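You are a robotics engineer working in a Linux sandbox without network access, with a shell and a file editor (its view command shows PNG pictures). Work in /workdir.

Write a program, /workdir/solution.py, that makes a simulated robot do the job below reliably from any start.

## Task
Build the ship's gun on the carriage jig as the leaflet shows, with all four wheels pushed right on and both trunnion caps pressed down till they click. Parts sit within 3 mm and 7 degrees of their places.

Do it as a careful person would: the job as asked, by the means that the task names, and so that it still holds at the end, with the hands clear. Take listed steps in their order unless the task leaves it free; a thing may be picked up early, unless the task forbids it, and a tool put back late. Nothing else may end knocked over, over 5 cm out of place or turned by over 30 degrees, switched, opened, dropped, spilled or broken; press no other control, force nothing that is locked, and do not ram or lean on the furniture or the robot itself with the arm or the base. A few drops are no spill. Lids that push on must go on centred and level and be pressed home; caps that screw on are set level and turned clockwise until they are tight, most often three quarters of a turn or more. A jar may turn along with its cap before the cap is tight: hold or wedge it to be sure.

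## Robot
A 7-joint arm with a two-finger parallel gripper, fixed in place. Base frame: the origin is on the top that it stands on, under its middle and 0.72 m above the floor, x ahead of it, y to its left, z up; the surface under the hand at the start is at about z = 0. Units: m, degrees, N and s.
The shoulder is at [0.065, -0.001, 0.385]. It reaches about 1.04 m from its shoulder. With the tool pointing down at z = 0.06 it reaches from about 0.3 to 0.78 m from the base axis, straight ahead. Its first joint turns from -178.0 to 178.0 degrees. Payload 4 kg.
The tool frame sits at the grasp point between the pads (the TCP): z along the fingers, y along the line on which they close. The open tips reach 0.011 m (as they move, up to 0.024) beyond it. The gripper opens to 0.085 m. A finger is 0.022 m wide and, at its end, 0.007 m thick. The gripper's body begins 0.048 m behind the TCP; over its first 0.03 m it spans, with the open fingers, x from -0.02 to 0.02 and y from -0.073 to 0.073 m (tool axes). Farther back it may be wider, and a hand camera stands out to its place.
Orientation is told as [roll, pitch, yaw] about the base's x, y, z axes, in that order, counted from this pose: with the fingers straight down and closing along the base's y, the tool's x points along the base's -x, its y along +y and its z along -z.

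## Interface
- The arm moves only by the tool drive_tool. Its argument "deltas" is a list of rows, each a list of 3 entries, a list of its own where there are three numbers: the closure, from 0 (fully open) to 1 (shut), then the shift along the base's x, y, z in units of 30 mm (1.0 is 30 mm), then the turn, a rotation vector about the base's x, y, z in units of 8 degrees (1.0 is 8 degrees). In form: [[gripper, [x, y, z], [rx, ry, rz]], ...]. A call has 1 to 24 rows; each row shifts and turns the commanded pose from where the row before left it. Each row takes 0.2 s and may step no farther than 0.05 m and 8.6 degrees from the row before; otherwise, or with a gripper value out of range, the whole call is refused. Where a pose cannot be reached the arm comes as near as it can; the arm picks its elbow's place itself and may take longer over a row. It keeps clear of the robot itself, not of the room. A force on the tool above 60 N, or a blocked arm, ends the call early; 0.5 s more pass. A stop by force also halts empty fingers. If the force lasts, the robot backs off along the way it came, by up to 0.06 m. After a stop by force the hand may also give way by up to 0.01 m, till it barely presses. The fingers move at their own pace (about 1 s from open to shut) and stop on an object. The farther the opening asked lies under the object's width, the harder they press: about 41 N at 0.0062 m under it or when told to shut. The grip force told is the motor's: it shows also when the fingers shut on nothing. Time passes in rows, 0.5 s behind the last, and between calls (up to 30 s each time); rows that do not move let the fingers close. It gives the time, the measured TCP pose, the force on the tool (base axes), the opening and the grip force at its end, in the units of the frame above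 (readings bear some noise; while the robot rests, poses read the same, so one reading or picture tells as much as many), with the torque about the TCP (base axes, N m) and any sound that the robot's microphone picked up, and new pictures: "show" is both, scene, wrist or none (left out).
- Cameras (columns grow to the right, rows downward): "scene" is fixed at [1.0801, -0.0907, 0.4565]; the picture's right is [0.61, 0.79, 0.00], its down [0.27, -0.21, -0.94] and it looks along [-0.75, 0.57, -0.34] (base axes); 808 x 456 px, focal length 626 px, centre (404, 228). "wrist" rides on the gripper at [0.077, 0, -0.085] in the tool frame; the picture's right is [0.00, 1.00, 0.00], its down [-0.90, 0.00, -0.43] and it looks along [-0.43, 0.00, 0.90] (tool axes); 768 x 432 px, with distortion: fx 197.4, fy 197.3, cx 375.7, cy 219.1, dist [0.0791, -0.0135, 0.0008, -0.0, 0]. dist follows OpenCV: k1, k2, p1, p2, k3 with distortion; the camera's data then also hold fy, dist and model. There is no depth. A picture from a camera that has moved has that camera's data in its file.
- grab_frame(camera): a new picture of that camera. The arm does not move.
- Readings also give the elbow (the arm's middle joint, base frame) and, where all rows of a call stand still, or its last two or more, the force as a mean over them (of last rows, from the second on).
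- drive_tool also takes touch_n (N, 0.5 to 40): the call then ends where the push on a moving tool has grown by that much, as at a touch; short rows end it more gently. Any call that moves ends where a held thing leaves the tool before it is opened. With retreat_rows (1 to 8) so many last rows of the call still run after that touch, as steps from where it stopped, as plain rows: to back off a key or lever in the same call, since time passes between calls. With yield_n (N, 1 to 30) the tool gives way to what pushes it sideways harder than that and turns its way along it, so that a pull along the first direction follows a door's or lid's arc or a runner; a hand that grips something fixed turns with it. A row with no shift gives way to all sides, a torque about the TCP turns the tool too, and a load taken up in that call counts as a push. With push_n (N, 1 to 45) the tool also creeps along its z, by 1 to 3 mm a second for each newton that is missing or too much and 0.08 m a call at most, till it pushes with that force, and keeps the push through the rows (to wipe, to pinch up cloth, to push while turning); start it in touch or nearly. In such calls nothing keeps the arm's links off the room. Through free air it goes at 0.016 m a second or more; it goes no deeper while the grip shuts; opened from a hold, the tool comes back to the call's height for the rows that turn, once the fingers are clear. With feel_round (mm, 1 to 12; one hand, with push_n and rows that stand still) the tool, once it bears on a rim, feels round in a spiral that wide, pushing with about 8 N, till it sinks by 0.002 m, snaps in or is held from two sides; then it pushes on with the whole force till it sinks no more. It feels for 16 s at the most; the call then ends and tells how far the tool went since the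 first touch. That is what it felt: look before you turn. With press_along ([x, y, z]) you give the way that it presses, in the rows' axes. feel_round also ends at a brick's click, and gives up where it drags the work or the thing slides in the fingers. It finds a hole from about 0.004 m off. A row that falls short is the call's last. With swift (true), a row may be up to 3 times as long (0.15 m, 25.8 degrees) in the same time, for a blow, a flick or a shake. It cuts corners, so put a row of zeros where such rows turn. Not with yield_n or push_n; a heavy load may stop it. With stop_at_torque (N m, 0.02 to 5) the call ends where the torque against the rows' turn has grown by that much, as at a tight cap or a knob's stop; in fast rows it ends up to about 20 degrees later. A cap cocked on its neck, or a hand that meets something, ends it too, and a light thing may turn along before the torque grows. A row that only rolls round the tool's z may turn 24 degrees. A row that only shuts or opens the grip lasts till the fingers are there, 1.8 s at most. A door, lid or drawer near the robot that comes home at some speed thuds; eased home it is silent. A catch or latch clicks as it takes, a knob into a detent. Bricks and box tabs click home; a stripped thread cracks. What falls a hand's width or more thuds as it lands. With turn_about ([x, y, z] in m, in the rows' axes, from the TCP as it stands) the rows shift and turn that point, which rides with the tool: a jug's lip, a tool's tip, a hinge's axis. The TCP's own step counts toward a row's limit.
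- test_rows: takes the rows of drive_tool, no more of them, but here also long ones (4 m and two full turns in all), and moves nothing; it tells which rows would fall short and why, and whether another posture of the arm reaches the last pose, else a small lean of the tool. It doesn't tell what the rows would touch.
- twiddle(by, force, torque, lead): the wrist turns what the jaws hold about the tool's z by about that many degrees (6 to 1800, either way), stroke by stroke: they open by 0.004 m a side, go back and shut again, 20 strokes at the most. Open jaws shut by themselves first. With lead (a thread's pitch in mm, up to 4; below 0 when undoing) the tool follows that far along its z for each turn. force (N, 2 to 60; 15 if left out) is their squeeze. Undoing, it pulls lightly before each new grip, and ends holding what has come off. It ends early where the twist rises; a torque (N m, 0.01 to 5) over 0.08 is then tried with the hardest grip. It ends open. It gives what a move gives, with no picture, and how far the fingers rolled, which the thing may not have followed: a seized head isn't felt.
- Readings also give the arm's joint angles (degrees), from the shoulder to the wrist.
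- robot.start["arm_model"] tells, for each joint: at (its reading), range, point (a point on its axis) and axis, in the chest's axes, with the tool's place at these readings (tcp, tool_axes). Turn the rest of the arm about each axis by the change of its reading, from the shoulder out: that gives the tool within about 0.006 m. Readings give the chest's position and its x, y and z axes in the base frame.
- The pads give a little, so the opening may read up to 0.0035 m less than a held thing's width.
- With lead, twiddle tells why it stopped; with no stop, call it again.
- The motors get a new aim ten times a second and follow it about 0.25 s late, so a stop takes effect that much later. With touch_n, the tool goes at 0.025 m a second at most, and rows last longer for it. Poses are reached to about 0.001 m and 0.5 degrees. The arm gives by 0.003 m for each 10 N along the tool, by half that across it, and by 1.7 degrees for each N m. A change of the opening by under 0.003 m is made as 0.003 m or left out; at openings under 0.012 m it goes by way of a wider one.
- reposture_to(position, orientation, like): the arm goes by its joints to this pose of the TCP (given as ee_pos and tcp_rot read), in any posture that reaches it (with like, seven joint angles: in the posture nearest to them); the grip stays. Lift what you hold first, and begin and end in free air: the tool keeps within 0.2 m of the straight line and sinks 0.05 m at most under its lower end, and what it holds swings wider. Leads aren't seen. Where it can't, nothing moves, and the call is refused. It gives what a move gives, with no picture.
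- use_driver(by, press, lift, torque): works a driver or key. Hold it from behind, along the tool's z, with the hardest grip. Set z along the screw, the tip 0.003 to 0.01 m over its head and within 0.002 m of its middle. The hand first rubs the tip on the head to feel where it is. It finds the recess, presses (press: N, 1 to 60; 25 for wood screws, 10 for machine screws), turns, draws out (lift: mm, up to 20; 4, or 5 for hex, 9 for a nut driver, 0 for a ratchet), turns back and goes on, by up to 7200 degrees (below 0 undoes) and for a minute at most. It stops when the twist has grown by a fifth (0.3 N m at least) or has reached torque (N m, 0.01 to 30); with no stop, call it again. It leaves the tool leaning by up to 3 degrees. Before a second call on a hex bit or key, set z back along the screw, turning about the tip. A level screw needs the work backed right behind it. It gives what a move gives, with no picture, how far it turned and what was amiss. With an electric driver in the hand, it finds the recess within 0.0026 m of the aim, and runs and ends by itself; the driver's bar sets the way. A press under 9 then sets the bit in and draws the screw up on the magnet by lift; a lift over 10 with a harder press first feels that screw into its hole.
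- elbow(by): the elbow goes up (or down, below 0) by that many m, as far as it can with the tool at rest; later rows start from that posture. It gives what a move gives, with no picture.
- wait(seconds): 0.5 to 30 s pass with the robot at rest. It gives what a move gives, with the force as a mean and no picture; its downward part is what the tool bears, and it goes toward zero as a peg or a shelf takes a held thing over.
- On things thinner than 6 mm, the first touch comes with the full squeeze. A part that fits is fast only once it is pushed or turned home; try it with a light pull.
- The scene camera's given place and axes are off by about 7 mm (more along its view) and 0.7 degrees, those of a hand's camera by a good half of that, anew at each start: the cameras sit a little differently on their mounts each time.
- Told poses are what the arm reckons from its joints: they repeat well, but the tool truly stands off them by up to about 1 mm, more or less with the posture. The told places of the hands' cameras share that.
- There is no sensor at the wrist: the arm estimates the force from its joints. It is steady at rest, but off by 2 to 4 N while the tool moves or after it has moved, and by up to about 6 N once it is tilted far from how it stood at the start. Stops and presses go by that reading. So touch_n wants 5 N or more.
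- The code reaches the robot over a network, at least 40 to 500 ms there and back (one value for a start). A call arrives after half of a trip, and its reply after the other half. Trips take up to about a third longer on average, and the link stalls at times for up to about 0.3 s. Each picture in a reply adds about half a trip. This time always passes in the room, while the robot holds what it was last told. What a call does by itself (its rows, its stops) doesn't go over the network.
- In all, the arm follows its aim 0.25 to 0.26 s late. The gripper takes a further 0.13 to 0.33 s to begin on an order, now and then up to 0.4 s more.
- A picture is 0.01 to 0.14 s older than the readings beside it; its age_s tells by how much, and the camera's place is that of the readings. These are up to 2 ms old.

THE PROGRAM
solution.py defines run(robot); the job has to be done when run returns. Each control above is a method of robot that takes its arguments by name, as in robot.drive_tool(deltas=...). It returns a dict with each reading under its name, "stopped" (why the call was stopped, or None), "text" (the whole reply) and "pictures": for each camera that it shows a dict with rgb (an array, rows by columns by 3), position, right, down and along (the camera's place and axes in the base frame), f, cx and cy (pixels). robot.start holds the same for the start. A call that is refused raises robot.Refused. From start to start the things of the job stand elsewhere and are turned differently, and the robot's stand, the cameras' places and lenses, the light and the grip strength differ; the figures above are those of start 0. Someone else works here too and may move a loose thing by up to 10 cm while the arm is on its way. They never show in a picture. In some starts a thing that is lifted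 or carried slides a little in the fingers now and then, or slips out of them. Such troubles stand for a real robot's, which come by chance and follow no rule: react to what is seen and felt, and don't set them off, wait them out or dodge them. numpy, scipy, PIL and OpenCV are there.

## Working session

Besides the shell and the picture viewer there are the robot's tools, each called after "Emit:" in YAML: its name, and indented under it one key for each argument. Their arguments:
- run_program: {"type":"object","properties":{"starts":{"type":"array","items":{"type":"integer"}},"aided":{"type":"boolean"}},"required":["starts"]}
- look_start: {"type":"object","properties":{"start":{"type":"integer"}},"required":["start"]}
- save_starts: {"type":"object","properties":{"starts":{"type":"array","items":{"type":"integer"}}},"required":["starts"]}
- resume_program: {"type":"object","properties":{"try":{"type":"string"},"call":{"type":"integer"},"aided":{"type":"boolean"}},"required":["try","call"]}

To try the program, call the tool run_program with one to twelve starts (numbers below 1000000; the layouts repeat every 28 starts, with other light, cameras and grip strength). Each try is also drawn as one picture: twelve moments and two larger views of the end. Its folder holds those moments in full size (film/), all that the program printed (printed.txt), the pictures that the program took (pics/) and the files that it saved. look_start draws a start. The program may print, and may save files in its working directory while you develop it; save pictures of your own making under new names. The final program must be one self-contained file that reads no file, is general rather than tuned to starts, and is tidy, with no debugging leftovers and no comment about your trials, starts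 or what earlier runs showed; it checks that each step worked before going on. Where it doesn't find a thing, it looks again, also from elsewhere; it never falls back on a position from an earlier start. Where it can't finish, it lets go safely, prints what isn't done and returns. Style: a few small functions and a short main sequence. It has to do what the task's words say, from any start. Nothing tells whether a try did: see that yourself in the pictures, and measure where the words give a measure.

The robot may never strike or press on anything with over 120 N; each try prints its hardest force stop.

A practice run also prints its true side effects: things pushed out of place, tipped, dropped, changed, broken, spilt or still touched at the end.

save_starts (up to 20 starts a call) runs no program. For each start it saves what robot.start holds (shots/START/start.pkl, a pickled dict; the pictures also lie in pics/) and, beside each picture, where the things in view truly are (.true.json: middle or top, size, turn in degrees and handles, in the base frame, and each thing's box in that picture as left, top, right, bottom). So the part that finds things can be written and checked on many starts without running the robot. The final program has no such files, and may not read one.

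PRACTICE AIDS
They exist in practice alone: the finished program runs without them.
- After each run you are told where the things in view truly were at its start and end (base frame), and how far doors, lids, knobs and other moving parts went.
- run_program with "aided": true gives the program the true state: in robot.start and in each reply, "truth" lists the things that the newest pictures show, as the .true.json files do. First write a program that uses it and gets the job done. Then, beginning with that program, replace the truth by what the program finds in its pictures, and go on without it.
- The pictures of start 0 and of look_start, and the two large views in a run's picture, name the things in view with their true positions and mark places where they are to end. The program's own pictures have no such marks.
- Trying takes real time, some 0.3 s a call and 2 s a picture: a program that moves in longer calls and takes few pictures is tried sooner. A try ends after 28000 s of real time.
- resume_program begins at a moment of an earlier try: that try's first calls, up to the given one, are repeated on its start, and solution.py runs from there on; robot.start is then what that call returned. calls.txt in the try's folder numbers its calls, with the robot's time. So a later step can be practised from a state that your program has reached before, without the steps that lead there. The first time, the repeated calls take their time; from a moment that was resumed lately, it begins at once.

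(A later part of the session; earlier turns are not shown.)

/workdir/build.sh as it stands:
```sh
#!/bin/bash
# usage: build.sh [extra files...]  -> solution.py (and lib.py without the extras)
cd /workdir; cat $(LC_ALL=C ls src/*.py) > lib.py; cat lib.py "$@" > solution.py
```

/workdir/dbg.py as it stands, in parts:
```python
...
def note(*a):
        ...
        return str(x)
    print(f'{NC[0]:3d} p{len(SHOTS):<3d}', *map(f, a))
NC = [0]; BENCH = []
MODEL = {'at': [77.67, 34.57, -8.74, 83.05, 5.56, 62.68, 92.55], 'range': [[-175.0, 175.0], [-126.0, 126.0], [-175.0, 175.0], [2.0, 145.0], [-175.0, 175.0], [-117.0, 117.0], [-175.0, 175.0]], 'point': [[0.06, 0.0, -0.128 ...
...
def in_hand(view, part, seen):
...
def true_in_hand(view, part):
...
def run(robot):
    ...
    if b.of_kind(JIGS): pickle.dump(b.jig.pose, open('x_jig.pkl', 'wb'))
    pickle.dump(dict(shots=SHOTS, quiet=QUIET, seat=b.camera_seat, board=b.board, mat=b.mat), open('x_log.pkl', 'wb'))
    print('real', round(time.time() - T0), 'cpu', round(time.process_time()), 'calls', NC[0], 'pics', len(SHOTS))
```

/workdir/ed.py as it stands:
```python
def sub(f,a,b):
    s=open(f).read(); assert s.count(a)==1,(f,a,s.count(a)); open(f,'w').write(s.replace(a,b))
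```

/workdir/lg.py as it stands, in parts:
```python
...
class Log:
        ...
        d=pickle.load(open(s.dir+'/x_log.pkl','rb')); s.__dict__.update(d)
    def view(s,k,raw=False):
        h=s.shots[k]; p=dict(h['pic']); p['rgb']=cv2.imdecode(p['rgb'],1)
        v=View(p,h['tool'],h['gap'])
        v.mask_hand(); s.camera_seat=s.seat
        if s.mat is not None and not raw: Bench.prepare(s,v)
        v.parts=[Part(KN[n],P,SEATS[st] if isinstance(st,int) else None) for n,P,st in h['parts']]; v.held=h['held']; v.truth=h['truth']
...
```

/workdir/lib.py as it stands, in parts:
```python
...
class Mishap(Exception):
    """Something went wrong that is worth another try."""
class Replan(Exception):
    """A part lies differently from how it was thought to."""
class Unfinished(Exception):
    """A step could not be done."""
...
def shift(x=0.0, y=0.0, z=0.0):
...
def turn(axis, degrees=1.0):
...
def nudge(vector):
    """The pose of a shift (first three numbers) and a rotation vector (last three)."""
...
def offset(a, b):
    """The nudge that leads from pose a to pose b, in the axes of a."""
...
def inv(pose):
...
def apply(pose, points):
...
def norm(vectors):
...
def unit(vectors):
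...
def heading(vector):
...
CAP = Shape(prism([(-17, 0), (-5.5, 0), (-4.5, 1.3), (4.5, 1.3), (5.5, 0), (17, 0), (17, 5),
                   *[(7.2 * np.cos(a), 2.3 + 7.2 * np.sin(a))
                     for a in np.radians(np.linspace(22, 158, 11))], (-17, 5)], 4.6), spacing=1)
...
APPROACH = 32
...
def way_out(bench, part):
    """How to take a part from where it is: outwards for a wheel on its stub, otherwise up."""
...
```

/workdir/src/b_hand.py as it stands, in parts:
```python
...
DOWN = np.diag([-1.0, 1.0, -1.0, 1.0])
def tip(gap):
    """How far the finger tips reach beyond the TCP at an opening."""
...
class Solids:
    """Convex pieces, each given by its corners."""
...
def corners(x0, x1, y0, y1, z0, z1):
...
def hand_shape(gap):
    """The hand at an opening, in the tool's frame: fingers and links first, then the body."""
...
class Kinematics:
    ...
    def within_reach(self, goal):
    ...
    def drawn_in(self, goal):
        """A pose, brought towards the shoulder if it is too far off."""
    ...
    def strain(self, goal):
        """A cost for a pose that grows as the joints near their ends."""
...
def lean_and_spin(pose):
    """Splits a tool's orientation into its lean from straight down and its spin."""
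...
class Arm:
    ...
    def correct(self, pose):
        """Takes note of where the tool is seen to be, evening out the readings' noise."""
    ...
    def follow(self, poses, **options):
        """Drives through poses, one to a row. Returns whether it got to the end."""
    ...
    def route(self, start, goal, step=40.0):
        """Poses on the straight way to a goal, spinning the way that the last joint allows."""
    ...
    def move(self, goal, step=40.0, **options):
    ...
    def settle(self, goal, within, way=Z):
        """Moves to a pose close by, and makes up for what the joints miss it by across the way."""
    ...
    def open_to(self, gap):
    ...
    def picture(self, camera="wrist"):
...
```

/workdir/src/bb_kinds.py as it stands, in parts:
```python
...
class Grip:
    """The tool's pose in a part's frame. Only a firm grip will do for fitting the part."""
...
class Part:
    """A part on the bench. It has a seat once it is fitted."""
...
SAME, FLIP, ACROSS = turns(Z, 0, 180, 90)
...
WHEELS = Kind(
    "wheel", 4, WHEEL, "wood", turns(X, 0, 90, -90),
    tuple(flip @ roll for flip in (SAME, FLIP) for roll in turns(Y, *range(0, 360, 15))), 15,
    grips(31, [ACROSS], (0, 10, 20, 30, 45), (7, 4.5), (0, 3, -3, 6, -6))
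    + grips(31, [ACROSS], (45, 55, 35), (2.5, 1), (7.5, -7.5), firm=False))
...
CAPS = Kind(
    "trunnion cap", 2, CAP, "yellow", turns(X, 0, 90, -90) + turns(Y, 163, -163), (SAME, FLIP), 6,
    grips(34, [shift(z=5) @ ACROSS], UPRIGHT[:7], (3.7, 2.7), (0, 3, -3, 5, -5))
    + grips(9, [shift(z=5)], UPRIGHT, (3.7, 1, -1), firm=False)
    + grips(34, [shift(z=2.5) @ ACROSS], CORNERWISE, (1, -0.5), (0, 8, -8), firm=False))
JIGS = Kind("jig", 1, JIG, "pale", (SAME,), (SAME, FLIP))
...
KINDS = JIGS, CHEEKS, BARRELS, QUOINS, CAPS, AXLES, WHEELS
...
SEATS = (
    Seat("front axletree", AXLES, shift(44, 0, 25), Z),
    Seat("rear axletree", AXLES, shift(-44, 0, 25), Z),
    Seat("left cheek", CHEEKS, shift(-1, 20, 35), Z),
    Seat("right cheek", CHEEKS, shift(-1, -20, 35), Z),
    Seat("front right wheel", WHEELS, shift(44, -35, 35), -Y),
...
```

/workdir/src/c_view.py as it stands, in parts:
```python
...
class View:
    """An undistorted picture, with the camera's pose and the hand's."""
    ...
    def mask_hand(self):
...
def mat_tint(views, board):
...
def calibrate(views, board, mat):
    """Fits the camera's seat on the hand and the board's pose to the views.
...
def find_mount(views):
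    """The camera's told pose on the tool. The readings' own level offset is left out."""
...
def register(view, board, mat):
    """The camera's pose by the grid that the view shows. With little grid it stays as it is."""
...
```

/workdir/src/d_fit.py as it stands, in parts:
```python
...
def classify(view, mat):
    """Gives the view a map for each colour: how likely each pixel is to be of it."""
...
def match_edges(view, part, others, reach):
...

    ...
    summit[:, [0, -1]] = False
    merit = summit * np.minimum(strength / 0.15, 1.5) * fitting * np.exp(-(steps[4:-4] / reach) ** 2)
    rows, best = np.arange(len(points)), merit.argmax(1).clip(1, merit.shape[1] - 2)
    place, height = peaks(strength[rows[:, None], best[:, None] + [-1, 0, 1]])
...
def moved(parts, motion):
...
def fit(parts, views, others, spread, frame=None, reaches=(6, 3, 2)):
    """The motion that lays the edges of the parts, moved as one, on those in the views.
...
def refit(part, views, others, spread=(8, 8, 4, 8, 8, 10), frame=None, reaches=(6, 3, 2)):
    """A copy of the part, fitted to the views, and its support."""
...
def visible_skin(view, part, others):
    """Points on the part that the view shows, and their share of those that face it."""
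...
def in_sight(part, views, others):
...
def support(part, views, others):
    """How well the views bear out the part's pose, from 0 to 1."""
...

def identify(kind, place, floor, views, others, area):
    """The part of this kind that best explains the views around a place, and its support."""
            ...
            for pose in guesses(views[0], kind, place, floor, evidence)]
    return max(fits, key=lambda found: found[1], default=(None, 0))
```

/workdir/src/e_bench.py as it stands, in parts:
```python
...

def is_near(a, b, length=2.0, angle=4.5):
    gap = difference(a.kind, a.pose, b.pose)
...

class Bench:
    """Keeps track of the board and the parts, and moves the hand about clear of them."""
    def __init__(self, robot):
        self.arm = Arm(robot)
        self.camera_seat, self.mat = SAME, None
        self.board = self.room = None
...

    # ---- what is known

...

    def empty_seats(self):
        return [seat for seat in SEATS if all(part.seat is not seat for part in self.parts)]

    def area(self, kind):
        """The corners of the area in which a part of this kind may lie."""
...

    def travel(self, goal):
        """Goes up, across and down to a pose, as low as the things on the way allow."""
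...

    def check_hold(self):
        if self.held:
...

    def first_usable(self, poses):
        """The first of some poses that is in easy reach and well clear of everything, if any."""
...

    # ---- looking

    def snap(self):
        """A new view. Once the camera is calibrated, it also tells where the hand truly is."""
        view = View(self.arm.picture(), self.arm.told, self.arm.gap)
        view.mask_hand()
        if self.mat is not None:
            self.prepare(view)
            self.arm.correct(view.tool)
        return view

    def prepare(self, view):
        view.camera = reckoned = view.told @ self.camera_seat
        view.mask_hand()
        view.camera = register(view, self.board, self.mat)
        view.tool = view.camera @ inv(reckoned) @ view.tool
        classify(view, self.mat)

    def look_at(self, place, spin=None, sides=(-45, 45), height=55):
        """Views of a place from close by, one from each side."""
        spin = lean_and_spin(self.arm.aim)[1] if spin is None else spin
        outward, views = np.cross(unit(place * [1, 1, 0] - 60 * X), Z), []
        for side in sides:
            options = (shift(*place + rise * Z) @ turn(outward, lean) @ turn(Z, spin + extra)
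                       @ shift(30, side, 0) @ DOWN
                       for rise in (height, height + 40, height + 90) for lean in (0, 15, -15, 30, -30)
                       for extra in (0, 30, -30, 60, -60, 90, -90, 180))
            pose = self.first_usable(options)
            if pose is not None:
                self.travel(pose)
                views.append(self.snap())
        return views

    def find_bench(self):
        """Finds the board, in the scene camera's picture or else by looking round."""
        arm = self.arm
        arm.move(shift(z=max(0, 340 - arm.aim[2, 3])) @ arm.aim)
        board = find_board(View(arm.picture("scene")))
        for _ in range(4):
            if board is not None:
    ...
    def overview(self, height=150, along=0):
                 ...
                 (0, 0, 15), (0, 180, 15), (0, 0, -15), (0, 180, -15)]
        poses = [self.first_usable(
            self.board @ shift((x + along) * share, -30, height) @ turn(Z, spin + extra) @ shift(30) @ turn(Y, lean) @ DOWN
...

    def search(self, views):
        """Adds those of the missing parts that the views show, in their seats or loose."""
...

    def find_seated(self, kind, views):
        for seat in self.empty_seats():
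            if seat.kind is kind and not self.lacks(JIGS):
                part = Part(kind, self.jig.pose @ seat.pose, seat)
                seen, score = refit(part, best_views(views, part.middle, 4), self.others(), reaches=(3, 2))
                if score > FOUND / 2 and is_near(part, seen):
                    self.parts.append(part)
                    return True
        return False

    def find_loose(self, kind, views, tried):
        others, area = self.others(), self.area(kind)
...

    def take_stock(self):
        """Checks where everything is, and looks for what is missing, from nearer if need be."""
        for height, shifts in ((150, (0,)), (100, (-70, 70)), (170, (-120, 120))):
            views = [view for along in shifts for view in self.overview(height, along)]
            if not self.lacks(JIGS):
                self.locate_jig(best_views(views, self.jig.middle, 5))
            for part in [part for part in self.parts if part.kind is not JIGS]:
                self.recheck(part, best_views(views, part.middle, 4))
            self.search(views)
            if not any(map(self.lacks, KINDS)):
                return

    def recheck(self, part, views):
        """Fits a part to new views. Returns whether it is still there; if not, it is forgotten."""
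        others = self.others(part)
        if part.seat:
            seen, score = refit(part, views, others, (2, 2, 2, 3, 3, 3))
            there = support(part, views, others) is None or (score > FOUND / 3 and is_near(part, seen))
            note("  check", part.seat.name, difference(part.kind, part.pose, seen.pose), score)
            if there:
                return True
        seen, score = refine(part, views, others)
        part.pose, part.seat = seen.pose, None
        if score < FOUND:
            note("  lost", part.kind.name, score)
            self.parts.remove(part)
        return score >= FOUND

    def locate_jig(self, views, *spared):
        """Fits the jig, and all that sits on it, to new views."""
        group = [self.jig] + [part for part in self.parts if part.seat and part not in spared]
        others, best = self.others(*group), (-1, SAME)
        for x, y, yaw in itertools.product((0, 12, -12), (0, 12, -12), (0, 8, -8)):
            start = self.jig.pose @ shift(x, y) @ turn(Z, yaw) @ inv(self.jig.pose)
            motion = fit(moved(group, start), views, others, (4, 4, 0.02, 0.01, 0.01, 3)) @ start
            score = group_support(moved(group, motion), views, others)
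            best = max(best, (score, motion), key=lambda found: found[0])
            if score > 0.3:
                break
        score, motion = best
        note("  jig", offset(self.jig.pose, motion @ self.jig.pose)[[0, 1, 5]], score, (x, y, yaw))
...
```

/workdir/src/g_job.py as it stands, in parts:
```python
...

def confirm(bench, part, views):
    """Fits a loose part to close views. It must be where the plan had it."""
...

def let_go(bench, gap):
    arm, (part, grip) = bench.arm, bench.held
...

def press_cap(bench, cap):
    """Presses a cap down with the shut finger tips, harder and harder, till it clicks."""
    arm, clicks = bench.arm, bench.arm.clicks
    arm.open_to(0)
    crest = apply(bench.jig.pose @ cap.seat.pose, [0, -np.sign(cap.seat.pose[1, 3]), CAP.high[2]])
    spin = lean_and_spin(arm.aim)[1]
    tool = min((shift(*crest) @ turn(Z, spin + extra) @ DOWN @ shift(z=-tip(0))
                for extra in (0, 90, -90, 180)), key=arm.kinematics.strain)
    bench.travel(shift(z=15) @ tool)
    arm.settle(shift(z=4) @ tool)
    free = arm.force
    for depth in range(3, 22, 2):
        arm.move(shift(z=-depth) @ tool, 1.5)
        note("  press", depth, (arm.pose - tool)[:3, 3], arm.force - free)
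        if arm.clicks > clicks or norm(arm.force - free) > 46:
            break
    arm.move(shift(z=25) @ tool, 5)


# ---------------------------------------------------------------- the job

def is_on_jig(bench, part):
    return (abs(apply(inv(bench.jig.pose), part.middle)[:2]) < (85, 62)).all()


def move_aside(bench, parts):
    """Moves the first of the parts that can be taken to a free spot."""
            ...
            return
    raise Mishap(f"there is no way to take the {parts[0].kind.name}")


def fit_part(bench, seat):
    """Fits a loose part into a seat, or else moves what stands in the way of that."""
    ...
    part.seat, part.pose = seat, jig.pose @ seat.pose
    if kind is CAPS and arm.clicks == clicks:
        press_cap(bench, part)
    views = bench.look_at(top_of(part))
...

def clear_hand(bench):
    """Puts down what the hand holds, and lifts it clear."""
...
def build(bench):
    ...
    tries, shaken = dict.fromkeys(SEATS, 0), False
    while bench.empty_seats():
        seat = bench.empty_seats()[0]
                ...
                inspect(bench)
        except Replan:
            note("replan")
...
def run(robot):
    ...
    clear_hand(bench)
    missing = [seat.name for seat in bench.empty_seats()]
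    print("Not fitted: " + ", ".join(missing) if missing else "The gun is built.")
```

```bash
cd /workdir && python3 - <<'E'
from ed import sub
sub('src/d_fit.py','''    return max(fits, key=lambda found: found[1], default=(None, 0))''','''    return max(fits, key=merit, default=(None, 0))''')
sub('src/d_fit.py','''def identify(kind, place, floor, views, others, area):''','''def merit(found):
    """The support of a fitted part, with a bonus for standing upright."""
    part, score = found
    return score * (1.13 if max((part.pose @ twin)[2, 2] for twin in part.kind.twins) > 0.9 else 1)


def identify(kind, place, floor, views, others, area):''')
sub('src/d_fit.py','''    merit = summit * np.minimum(strength / 0.15, 1.5) * fitting * np.exp(-(steps[4:-4] / reach) ** 2)
    rows, best = np.arange(len(points)), merit.argmax(1).clip(1, merit.shape[1] - 2)''','''    worth = summit * np.minimum(strength / 0.15, 1.5) * fitting * np.exp(-(steps[4:-4] / reach) ** 2)
    rows, best = np.arange(len(points)), worth.argmax(1).clip(1, worth.shape[1] - 2)''')

f='src/e_bench.py'
s=open(f).read()
def between(a,b,new):
    global s
    i=s.index(a); j=s.index(b,i) if b else len(s); s=s[:i]+new+s[j:]
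between('def is_near','class Bench','''def apart(a, b):
    """How far any point of a part is from its place in another pose of that part."""
    hull = a.kind.shape.hull
    return norm(apply(nudge(difference(a.kind, a.pose, b.pose)), hull) - hull).max()


''')
between('        self.camera_seat, self.mat = SAME, None','    # ---- what is known','''        self.mount = self.camera_seat = self.mat = None
        self.board = self.room = None
        self.parts, self.held, self.clicked = [], None, set()

''')
between('    def empty_seats','    def area','''    def in_seat(self, seat):
        return next((part for part in self.parts if part.seat is seat), None)

    def seats_to_do(self):
        return [seat for seat in SEATS
                if self.in_seat(seat) is None or (seat.kind is CAPS and seat not in self.clicked)]

''')
between('    def travel(self, goal):','    def check_hold','''    def load(self):
        """The solids that ride on the tool, and the obstacles that they have to keep clear of."""
        hand = hand_shape(round(self.arm.gap))
        if not self.held:
            return hand, self.obstacles()
        part, grip = self.held
        box = corners(*np.c_[part.kind.shape.low, part.kind.shape.high].ravel())
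        return Solids(hand.pieces + [apply(inv(grip.tool), box)]), self.obstacles(part)

    def way_to(self, goal):
        """A path up, across and down to a pose, as low as the things on the way allow, if any."""
        arm, load = self.arm, self.load()
        ends = [(end[:2, 3], self.clearance(end, *load) - 1.5) for end in (arm.aim, goal)]

        def is_clear(pose):
            wanted = min(14, *(room + 0.4 * norm(pose[:2, 3] - place) for place, room in ends))
            return arm.kinematics.within_reach(pose) and self.clearance(pose, *load) > wanted

        for height in min(arm.aim[2, 3], goal[2, 3]) + np.array([0, 15, 30, 50, 75, 100, 140, 200]):
            up, over = (arm.kinematics.drawn_in(shift(z=max(0, height - end[2, 3])) @ end)
                        for end in (arm.aim, goal))
            legs = [(arm.aim, up), (up, over), (over, goal)]
            if all(is_clear(pose) for a, b in legs for pose in arm.route(a, b, 12)):
                routes = [arm.route(a, b, 30) for a, b in legs]
                return [pose for route in routes for pose in route + route[-1:]] or [goal]
        return None

    def travel(self, goal):
        path = self.way_to(goal)
        if path is None:
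            raise Mishap("there is no clear way")
        if not self.arm.follow(path):
            self.check_hold()
            raise Mishap("the arm was stopped on its way")

''')
between('    def first_usable','    # ---- looking','''    def usable(self, poses):
        """Those of the poses that are in easy reach and well clear of everything."""
        load = self.load()
        return (pose for pose in poses
                if self.clearance(pose, *load) > 15 and self.arm.kinematics.strain(pose) < 1.5)

''')
between('    def snap(self):','    def find_bench','''    def snap(self):
        """A new view. Once the camera is calibrated, it also tells where the hand truly is."""
        view = View(self.arm.picture(), self.arm.told, self.arm.gap)
        if self.mat is None:
            view.mask_hand()
        else:
            self.prepare(view)
            self.arm.correct(view.tool)
        return view

    def prepare(self, view):
        view.camera, view.tool = view.told @ self.camera_seat, view.told @ inv(self.mount)
        view.mask_hand()
        view.camera = register(view, self.board, self.mat)
        view.tool = view.camera @ inv(self.mount @ self.camera_seat)
        classify(view, self.mat)

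    def visit(self, choices):
        """A view from the first pose of each choice that can be got to."""
        views = []
        for poses in choices:
            pose = next(filter(self.way_to, self.usable(poses)), None)
            if pose is not None:
                self.travel(pose)
                views.append(self.snap())
        return views

    def look_at(self, place, spin=None, height=55):
        """Views of a place from close by, one from each side."""
        spin = lean_and_spin(self.arm.aim)[1] if spin is None else spin
        outward = np.cross(unit(place * [1, 1, 0] - 60 * X), Z)
        stands = [shift(*place + (height + rise) * Z) @ turn(outward, lean) @ turn(Z, spin + extra)
                  for rise in (0, 40, 90) for lean in (0, 15, -15, 30, -30)
                  for extra in (0, 30, -30, 60, -60, 90, -90, 180)]
        return self.visit([stand @ shift(30, side) @ DOWN for stand in stands] for side in (-45, 45))

''')
between('        poses = [self.first_usable(','    def search','''        poses = [next(self.usable(
            self.board @ shift((x + along) * share, -30, height) @ turn(Z, spin + extra)
            @ shift(30) @ turn(Y, lean) @ DOWN
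            for share in (1, 0.75, 0.5) for extra in (0, 30, -30)), None) for x, spin, lean in stops]
        poses = sorted((pose for pose in poses if pose is not None), key=self.arm.kinematics.winding)
        return self.visit([pose] for pose in poses)

    def survey(self):
        """Finds the board, calibrates the hand's camera on it, and finds the parts."""
        views = [self.find_bench(), *self.overview()]
        self.camera_seat, self.board, error = calibrate(views, self.board, mat_tint(views, self.board))
        if error > 0.5:
            raise Unfinished("the camera could not be calibrated on the board")
        self.room, self.mat = room_shape(self.board), mat_tint(views, self.board)
        self.mount = find_mount(views)
        for view in views:
            self.prepare(view)
        self.search(views)
        if any(map(self.lacks, KINDS)):
            self.take_stock()

''')
between('    def find_seated','    def find_loose','''    def find_seated(self, kind, views):
        for seat in SEATS:
            if seat.kind is kind and self.in_seat(seat) is None and not self.lacks(JIGS):
                part = Part(kind, self.jig.pose @ seat.pose, seat)
                if in_sight(part, views, self.others()) and self.sits(part, views, FOUND):
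                    self.parts.append(part)
                    return True
        return False

''')
between('    def take_stock',None,'''    def take_stock(self):
        """Checks where everything is, and looks for what is missing, from nearer if need be."""
        for height, shifts in ((150, (0,)), (100, (-70, 70)), (170, (-120, 120))):
            views = [view for along in shifts for view in self.overview(height, along)]
            if not self.lacks(JIGS):
                self.locate_jig(best_views(views, self.jig.middle, 5))
            for part in [part for part in self.parts if part.kind is not JIGS]:
                if in_sight(part, views, self.others(part)):
                    self.recheck(part, views)
            self.search(views)
            if not any(map(self.lacks, KINDS)):
                return

    def sits(self, part, views, least=FOUND / 3):
        """Whether the views bear out that a part is in its seat, rather than close by or gone."""
        others = self.others(part)
        views = sorted(views, key=lambda view: -visible_skin(view, part, others)[1]
                       / norm(view.camera[:3, 3] - part.middle))[:4]
        seated = support(part, views, others)
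        seen, score = refit(part, views, others, (2, 2, 2, 3, 3, 3))
        note("  check", part.seat.name, difference(part.kind, part.pose, seen.pose), "apart", apart(part, seen), "seated", seated, "free", score)
        return score > least and (apart(part, seen) < 2 or seated > 0.7 * score)

    def recheck(self, part, views, afresh=False):
        """Fits a part to new views. Returns whether it is still there; if not, it is forgotten."""
        if part.seat and self.sits(part, views):
            return True
        others, views = self.others(part), best_views(views, part.middle, 4)
        seen, score = refine(part, views, others)
        if afresh:
            rival, _ = identify(part.kind, part.middle, self.floor(part.middle), views, others, self.area(part.kind))
            if rival and merit(refine(rival, views, others)) > 1.08 * merit((seen, score)):
                note("  rival", apart(rival, seen), score, _)
                seen, score = refine(rival, views, others)
        part.pose, part.seat = seen.pose, None
        if score < FOUND:
            note("  lost", part.kind.name, score)
            self.parts.remove(part)
        return score >= FOUND

    def fit_jig(self, views, spared=None, start=SAME):
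        """The motion that fits the jig, and all that sits on it, to the views, and its support."""
        group = [self.jig] + [part for part in self.parts if part.seat and part is not spared]
        others = self.others(*group)
        motion = fit(moved(group, start), views, others, (4, 4, 0.02, 0.01, 0.01, 3)) @ start
        return motion, group_support(moved(group, motion), views, others)

    def jig_stays(self, view):
        """Whether a view shows the jig where it is thought to be."""
        motion, score = self.fit_jig([view])
        change = offset(self.jig.pose, motion @ self.jig.pose)
        note("  stays", change[[0, 1, 5]], score)
        return score > 0.15 and norm(change[:3]) < 1.3 and norm(change[3:]) < 1.2

    def locate_jig(self, views, spared=None):
        """Finds the jig, with all that sits on it, in new views."""
        group = [self.jig] + [part for part in self.parts if part.seat]
        fits = [self.fit_jig(views, spared)]
        if fits[0][1] < FOUND and views:
            fits += [self.fit_jig(views, spared, start) for start in sweep(group, views)]
        motion, score = max(fits, key=lambda found: found[1])
        note("  jig", offset(self.jig.pose, motion @ self.jig.pose)[[0, 1, 5]], score, len(fits))
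        if score < 0.2:
            raise Mishap("the jig is not where it was")
        for part in group:
            part.pose = motion @ part.pose
''')
open(f,'w').write(s)

f='src/g_job.py'
s=open(f).read()
between('def confirm','def let_go','''def confirm(bench, part, views, afresh=False):
    """Fits a loose part to close views. It must be where the plan had it."""
    planned = Part(part.kind, part.pose)
    if not bench.recheck(part, views, afresh):
        raise Mishap(f"the {part.kind.name} is not where it was")
    if apart(planned, part) > 4:
        raise Replan()
    part.pose = min((part.pose @ twin for twin in part.kind.twins),
                    key=lambda pose: norm(offset(pose, planned.pose)[3:]))


def pick_up(bench, part, plan):
    arm, grip = bench.arm, plan.grip
    part.pose = part.pose @ plan.twin
    views = bench.look_at(top_of(part), lean_and_spin(part.pose @ grip.tool)[1])
    confirm(bench, part, views, afresh=True)
    arm.open_to(plan.open_before)
    bench.travel(part.pose @ grip.tool @ shift(z=-APPROACH))
    last, others = bench.snap(), bench.others(part)
    if in_sight(part, [last], others) and support(part, [last], others) < FOUND / 2:
        confirm(bench, part, [last])
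    confirm(bench, part, views + [last])
    tool = part.pose @ grip.tool
    arm.settle(tool @ shift(z=-14), 0.9, tool[:3, 2])
    arm.move(tool, 3, touch_n=8)
    if offset(arm.pose, tool)[2] > 2.5:
        raise Mishap(f"the fingers met something above the {part.kind.name}")
    arm.settle(tool, 0.6, tool[:3, 1])
    arm.open_to(0)
    if not -4 < arm.gap - grip.width < 2.5:
        arm.open_to(plan.open_before)
        raise Mishap(f"the fingers missed the {part.kind.name}")
    error = offset(tool, bench.snap().tool)
    bench.held = part, Grip(grip.tool @ nudge(error * [1, 0, 1, 0, 1, 0]), grip.width, 0, grip.firm)
    note("picked", part.kind.name, error, arm.gap, arm.reply["gripper_force"])
    arm.move(shift(*way_out(bench, part)) @ arm.aim, 10)
    bench.check_hold()


def sight(bench):
    """Looks at where the held part sits in the fingers, as it may have slid. Returns the view."""
    part, grip = bench.held
    view = bench.snap()
    bench.check_hold()
    part.pose, others = view.tool @ inv(grip.tool), bench.others(part)
    if in_sight(part, [view], others):
        downhill = view.tool @ turn(Y, np.degrees(np.arctan2(-view.tool[2, 0], -view.tool[2, 2])))
        slides = [refit(Part(part.kind, shift(*slide * downhill[:3, 2]) @ part.pose), [view], others,
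                        (0.1, 0.3, 2, 0.4, 0.7, 0.4), downhill, (3, 2)) for slide in (0, 3, 6, 9)]
        slid, score = max(slides, key=lambda found: found[1] - 0.01 * apart(part, found[0]))
        turned, turned_score = refit(part, [view], others, (8, 1.5, 8, 1, 12, 1), view.tool, (9, 6, 3, 2))
        note("  slid", in_hand(view, part, slid), score, "wide", in_hand(view, part, turned), turned_score, "TRUE", true_in_hand(view, part))
        part.pose = turned.pose if turned_score > max(1.5 * score, FOUND) else slid.pose
        grip.tool = inv(part.pose) @ view.tool
    return view


def insert(bench, seat, twin):
    """Slides the held part into a seat on the jig. Where it meets a rim, it feels for the way in."""
    arm, (part, grip) = bench.arm, bench.held
    entry, clicks = part.kind.entry, arm.clicks

    def tool(height):
        return bench.jig.pose @ shift(*seat.way * height) @ seat.pose @ twin @ grip.tool

    def offered_up():
        bench.travel(tool(entry + 18))
        if bench.jig_stays(sight(bench)):
            arm.move(tool(entry + 4), 8)
            return bench.jig_stays(sight(bench))
        return False

    def is_home():
        bench.check_hold()
        note("  at", apply(inv(bench.jig.pose), (arm.pose @ inv(grip.tool))[:3, 3]) - seat.pose[:3, 3], arm.force)
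        return arm.clicks > clicks or (arm.pose - tool(0))[:3, 3] @ way < (2 if seat.kind is CAPS else 1.2)

    for _ in range(4):
        if offered_up():
            way = bench.jig.pose[:3, :3] @ seat.way
            arm.settle(tool(entry + 1.5), 0.45, way)
            is_home()
            arm.move(tool(-3), 1.5, touch_n=14)
            if seat.kind is WHEELS:
                bench.locate_jig([bench.snap()])
            elif not is_home():
                arm.follow([arm.aim] * 4, push_n=12, feel_round=2.5, press_along=(-way).tolist())
            if is_home():
                return
            arm.move(tool(entry + 18), 8)
        arm.move(shift(z=50) @ arm.aim, 20)
        bench.locate_jig(bench.look_at(bench.jig.middle + 70 * Z))
    raise Mishap(f"the {seat.name} did not go in")


''')
between('def press_cap','# ---------------------------------------------------------------- the job','''def press_cap(bench, cap):
    """Presses a cap down with the shut finger tips, harder and harder, till it clicks."""
    arm, clicks = bench.arm, bench.arm.clicks
    arm.open_to(0)
    crest = apply(cap.pose, [0, -np.sign(cap.seat.pose[1, 3]), CAP.high[2]])
    spin = lean_and_spin(arm.aim)[1]
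    tool = min((shift(*crest) @ turn(Z, spin + extra) @ DOWN @ shift(z=-tip(0))
                for extra in (0, 90, -90, 180)), key=arm.kinematics.strain)
    bench.travel(shift(z=15) @ tool)
    if not bench.jig_stays(bench.snap()):
        raise Mishap("the jig is not where it was")
    arm.settle(shift(z=4) @ tool, 0.6)
    free = arm.force
    for depth in range(3, 22, 2):
        arm.move(shift(z=-depth) @ tool, 1.5)
        note("  press", depth, (arm.pose - tool)[:3, 3], arm.force - free)
        if arm.clicks > clicks or norm(arm.force - free) > 46:
            break
    arm.move(shift(z=25) @ tool, 5)
    if arm.clicks == clicks:
        cap.seat = None
        raise Mishap("the trunnion cap did not click")
    bench.clicked.add(cap.seat)


''')
between('    raise Mishap(f"there is no way to take','def fit_part','''    confirm(bench, parts[0], bench.look_at(top_of(parts[0])), afresh=True)
    raise Mishap(f"there is no way to take the {parts[0].kind.name}")


''')
between('    if kind is CAPS and arm.clicks == clicks:\n        press_cap','def clear_hand','''    if arm.clicks > clicks:
        bench.clicked.add(seat)
    views = bench.look_at(top_of(part))
    bench.locate_jig(views, part)
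    if not bench.recheck(part, views) or part.seat is None:
        raise Mishap(f"the {seat.name} is not in its place")


def inspect(bench):
    """Checks the whole gun from both sides. A part that is out of place loses its seat."""
    middle, yaw = bench.jig.middle + 50 * Z, heading(bench.jig.pose[:3, 0])
    views = [view for side in (-90, 90) for view in bench.look_at(middle, yaw + side)]
    bench.locate_jig(views)
    for part in [part for part in bench.parts if part.seat]:
        if in_sight(part, views, bench.others(part)):
            bench.recheck(part, views)


''')
between('    while bench.empty_seats():','        except Replan','''    while bench.seats_to_do():
        seat = bench.seats_to_do()[0]
        tries[seat] += 1
        if tries[seat] > 12:
            raise Unfinished(f"the {seat.name} could not be fitted")
        try:
            if shaken or bench.lacks(JIGS):
                clear_hand(bench)
                bench.take_stock()
                note([part.kind.name + ("*" if part.seat else "") for part in bench.parts])
                shaken = False
            elif bench.in_seat(seat):
                press_cap(bench, bench.in_seat(seat))
            else:
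                fit_part(bench, seat)
            if not bench.seats_to_do():
                inspect(bench)
''')
s=s.replace('bench.empty_seats()]','bench.seats_to_do()]')
open(f,'w').write(s)

# ---- debug: notes go to a file
s=open('dbg.py').read()
s=s.replace("    print(f'{NC[0]:3d} p{len(SHOTS):<3d}', *map(f, a))\n","    _print(f'{NC[0]:3d} p{len(SHOTS):<3d}', *map(f, a), file=NOTES, flush=True)\nNOTES = open('x_notes.txt', 'w'); _print = print\ndef print(*a):\n    note('PRINT', *a); _print(*a)\n")
s=s.replace("seat=b.camera_seat,","seat=b.camera_seat, mount=b.mount,")
open('dbg.py','w').write(s)
s=open('lg.py').read()
s=s.replace("v.mask_hand(); s.camera_seat=s.seat","v.mask_hand(); s.camera_seat=s.seat\n        if not hasattr(s,'mount'): s.mount=find_mount([s.raw(j) for j in range(11)])")
s=s.replace("    def view(s,k,raw=False):","    def raw(s,k):\n        h=s.shots[k]; p=dict(h['pic']); p['rgb']=cv2.imdecode(p['rgb'],1); return View(p,h['tool'],h['gap'])\n    def view(s,k,raw=False):")
open('lg.py','w').write(s)
E
grep -n "empty_seats\|first_usable\|is_near" src/*.py dbg.py; export OMP_NUM_THREADS=1 OPENBLAS_NUM_THREADS=1; ./build.sh dbg.py; python3 - <<'E'
from lg import *
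from t_plan import world
import time
lib.note=print
L=Log('018_start6'); b=world(6); b.board=L.board
for ks in ((55,),(56,),(58,59),range(60,70)):
    views=[L.view(k) for k in ks]; b.parts=views[-1].parts; t=time.time()
    b.locate_jig(best_views(views,b.jig.middle,5)); print(time.time()-t)
print(L.mount.round(3))
E
```

```text
  jig [34.01348521 -3.26572056 -5.02387634] 0.2881454146093468 5
1.1001572608947754
  jig [32.18550144 -4.0360965  -3.12075348] 0.7323855016996872 5
1.1778931617736816
  jig [32.3744758  -4.06744831 -2.99494951] 0.6093523648891639 5
1.9894983768463135
  jig [32.29902821 -3.94913072 -3.05675654] 0.6972947618772302 5
6.356996774673462
[[-0.0000e+00 -9.0300e-01 -4.3000e-01  7.6715e+01]
 [ 1.0000e+00 -0.0000e+00  0.0000e+00 -1.2000e-02]
 [-0.0000e+00 -4.3000e-01  9.0300e-01 -8.5102e+01]
 [ 0.0000e+00  0.0000e+00  0.0000e+00  1.0000e+00]]
```

```bash
cd /workdir && python3 - <<'E'
from ed import sub
sub('src/g_job.py','''    part.pose = min((part.pose @ twin for twin in part.kind.twins),
                    key=lambda pose: norm(offset(pose, planned.pose)[3:]))
''','''    part.pose = planned.pose @ nudge(difference(part.kind, planned.pose, part.pose))
''')
E
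./build.sh dbg.py; python3 -m pyflakes solution.py 2>/dev/null | head
```

```text
(no output)
```

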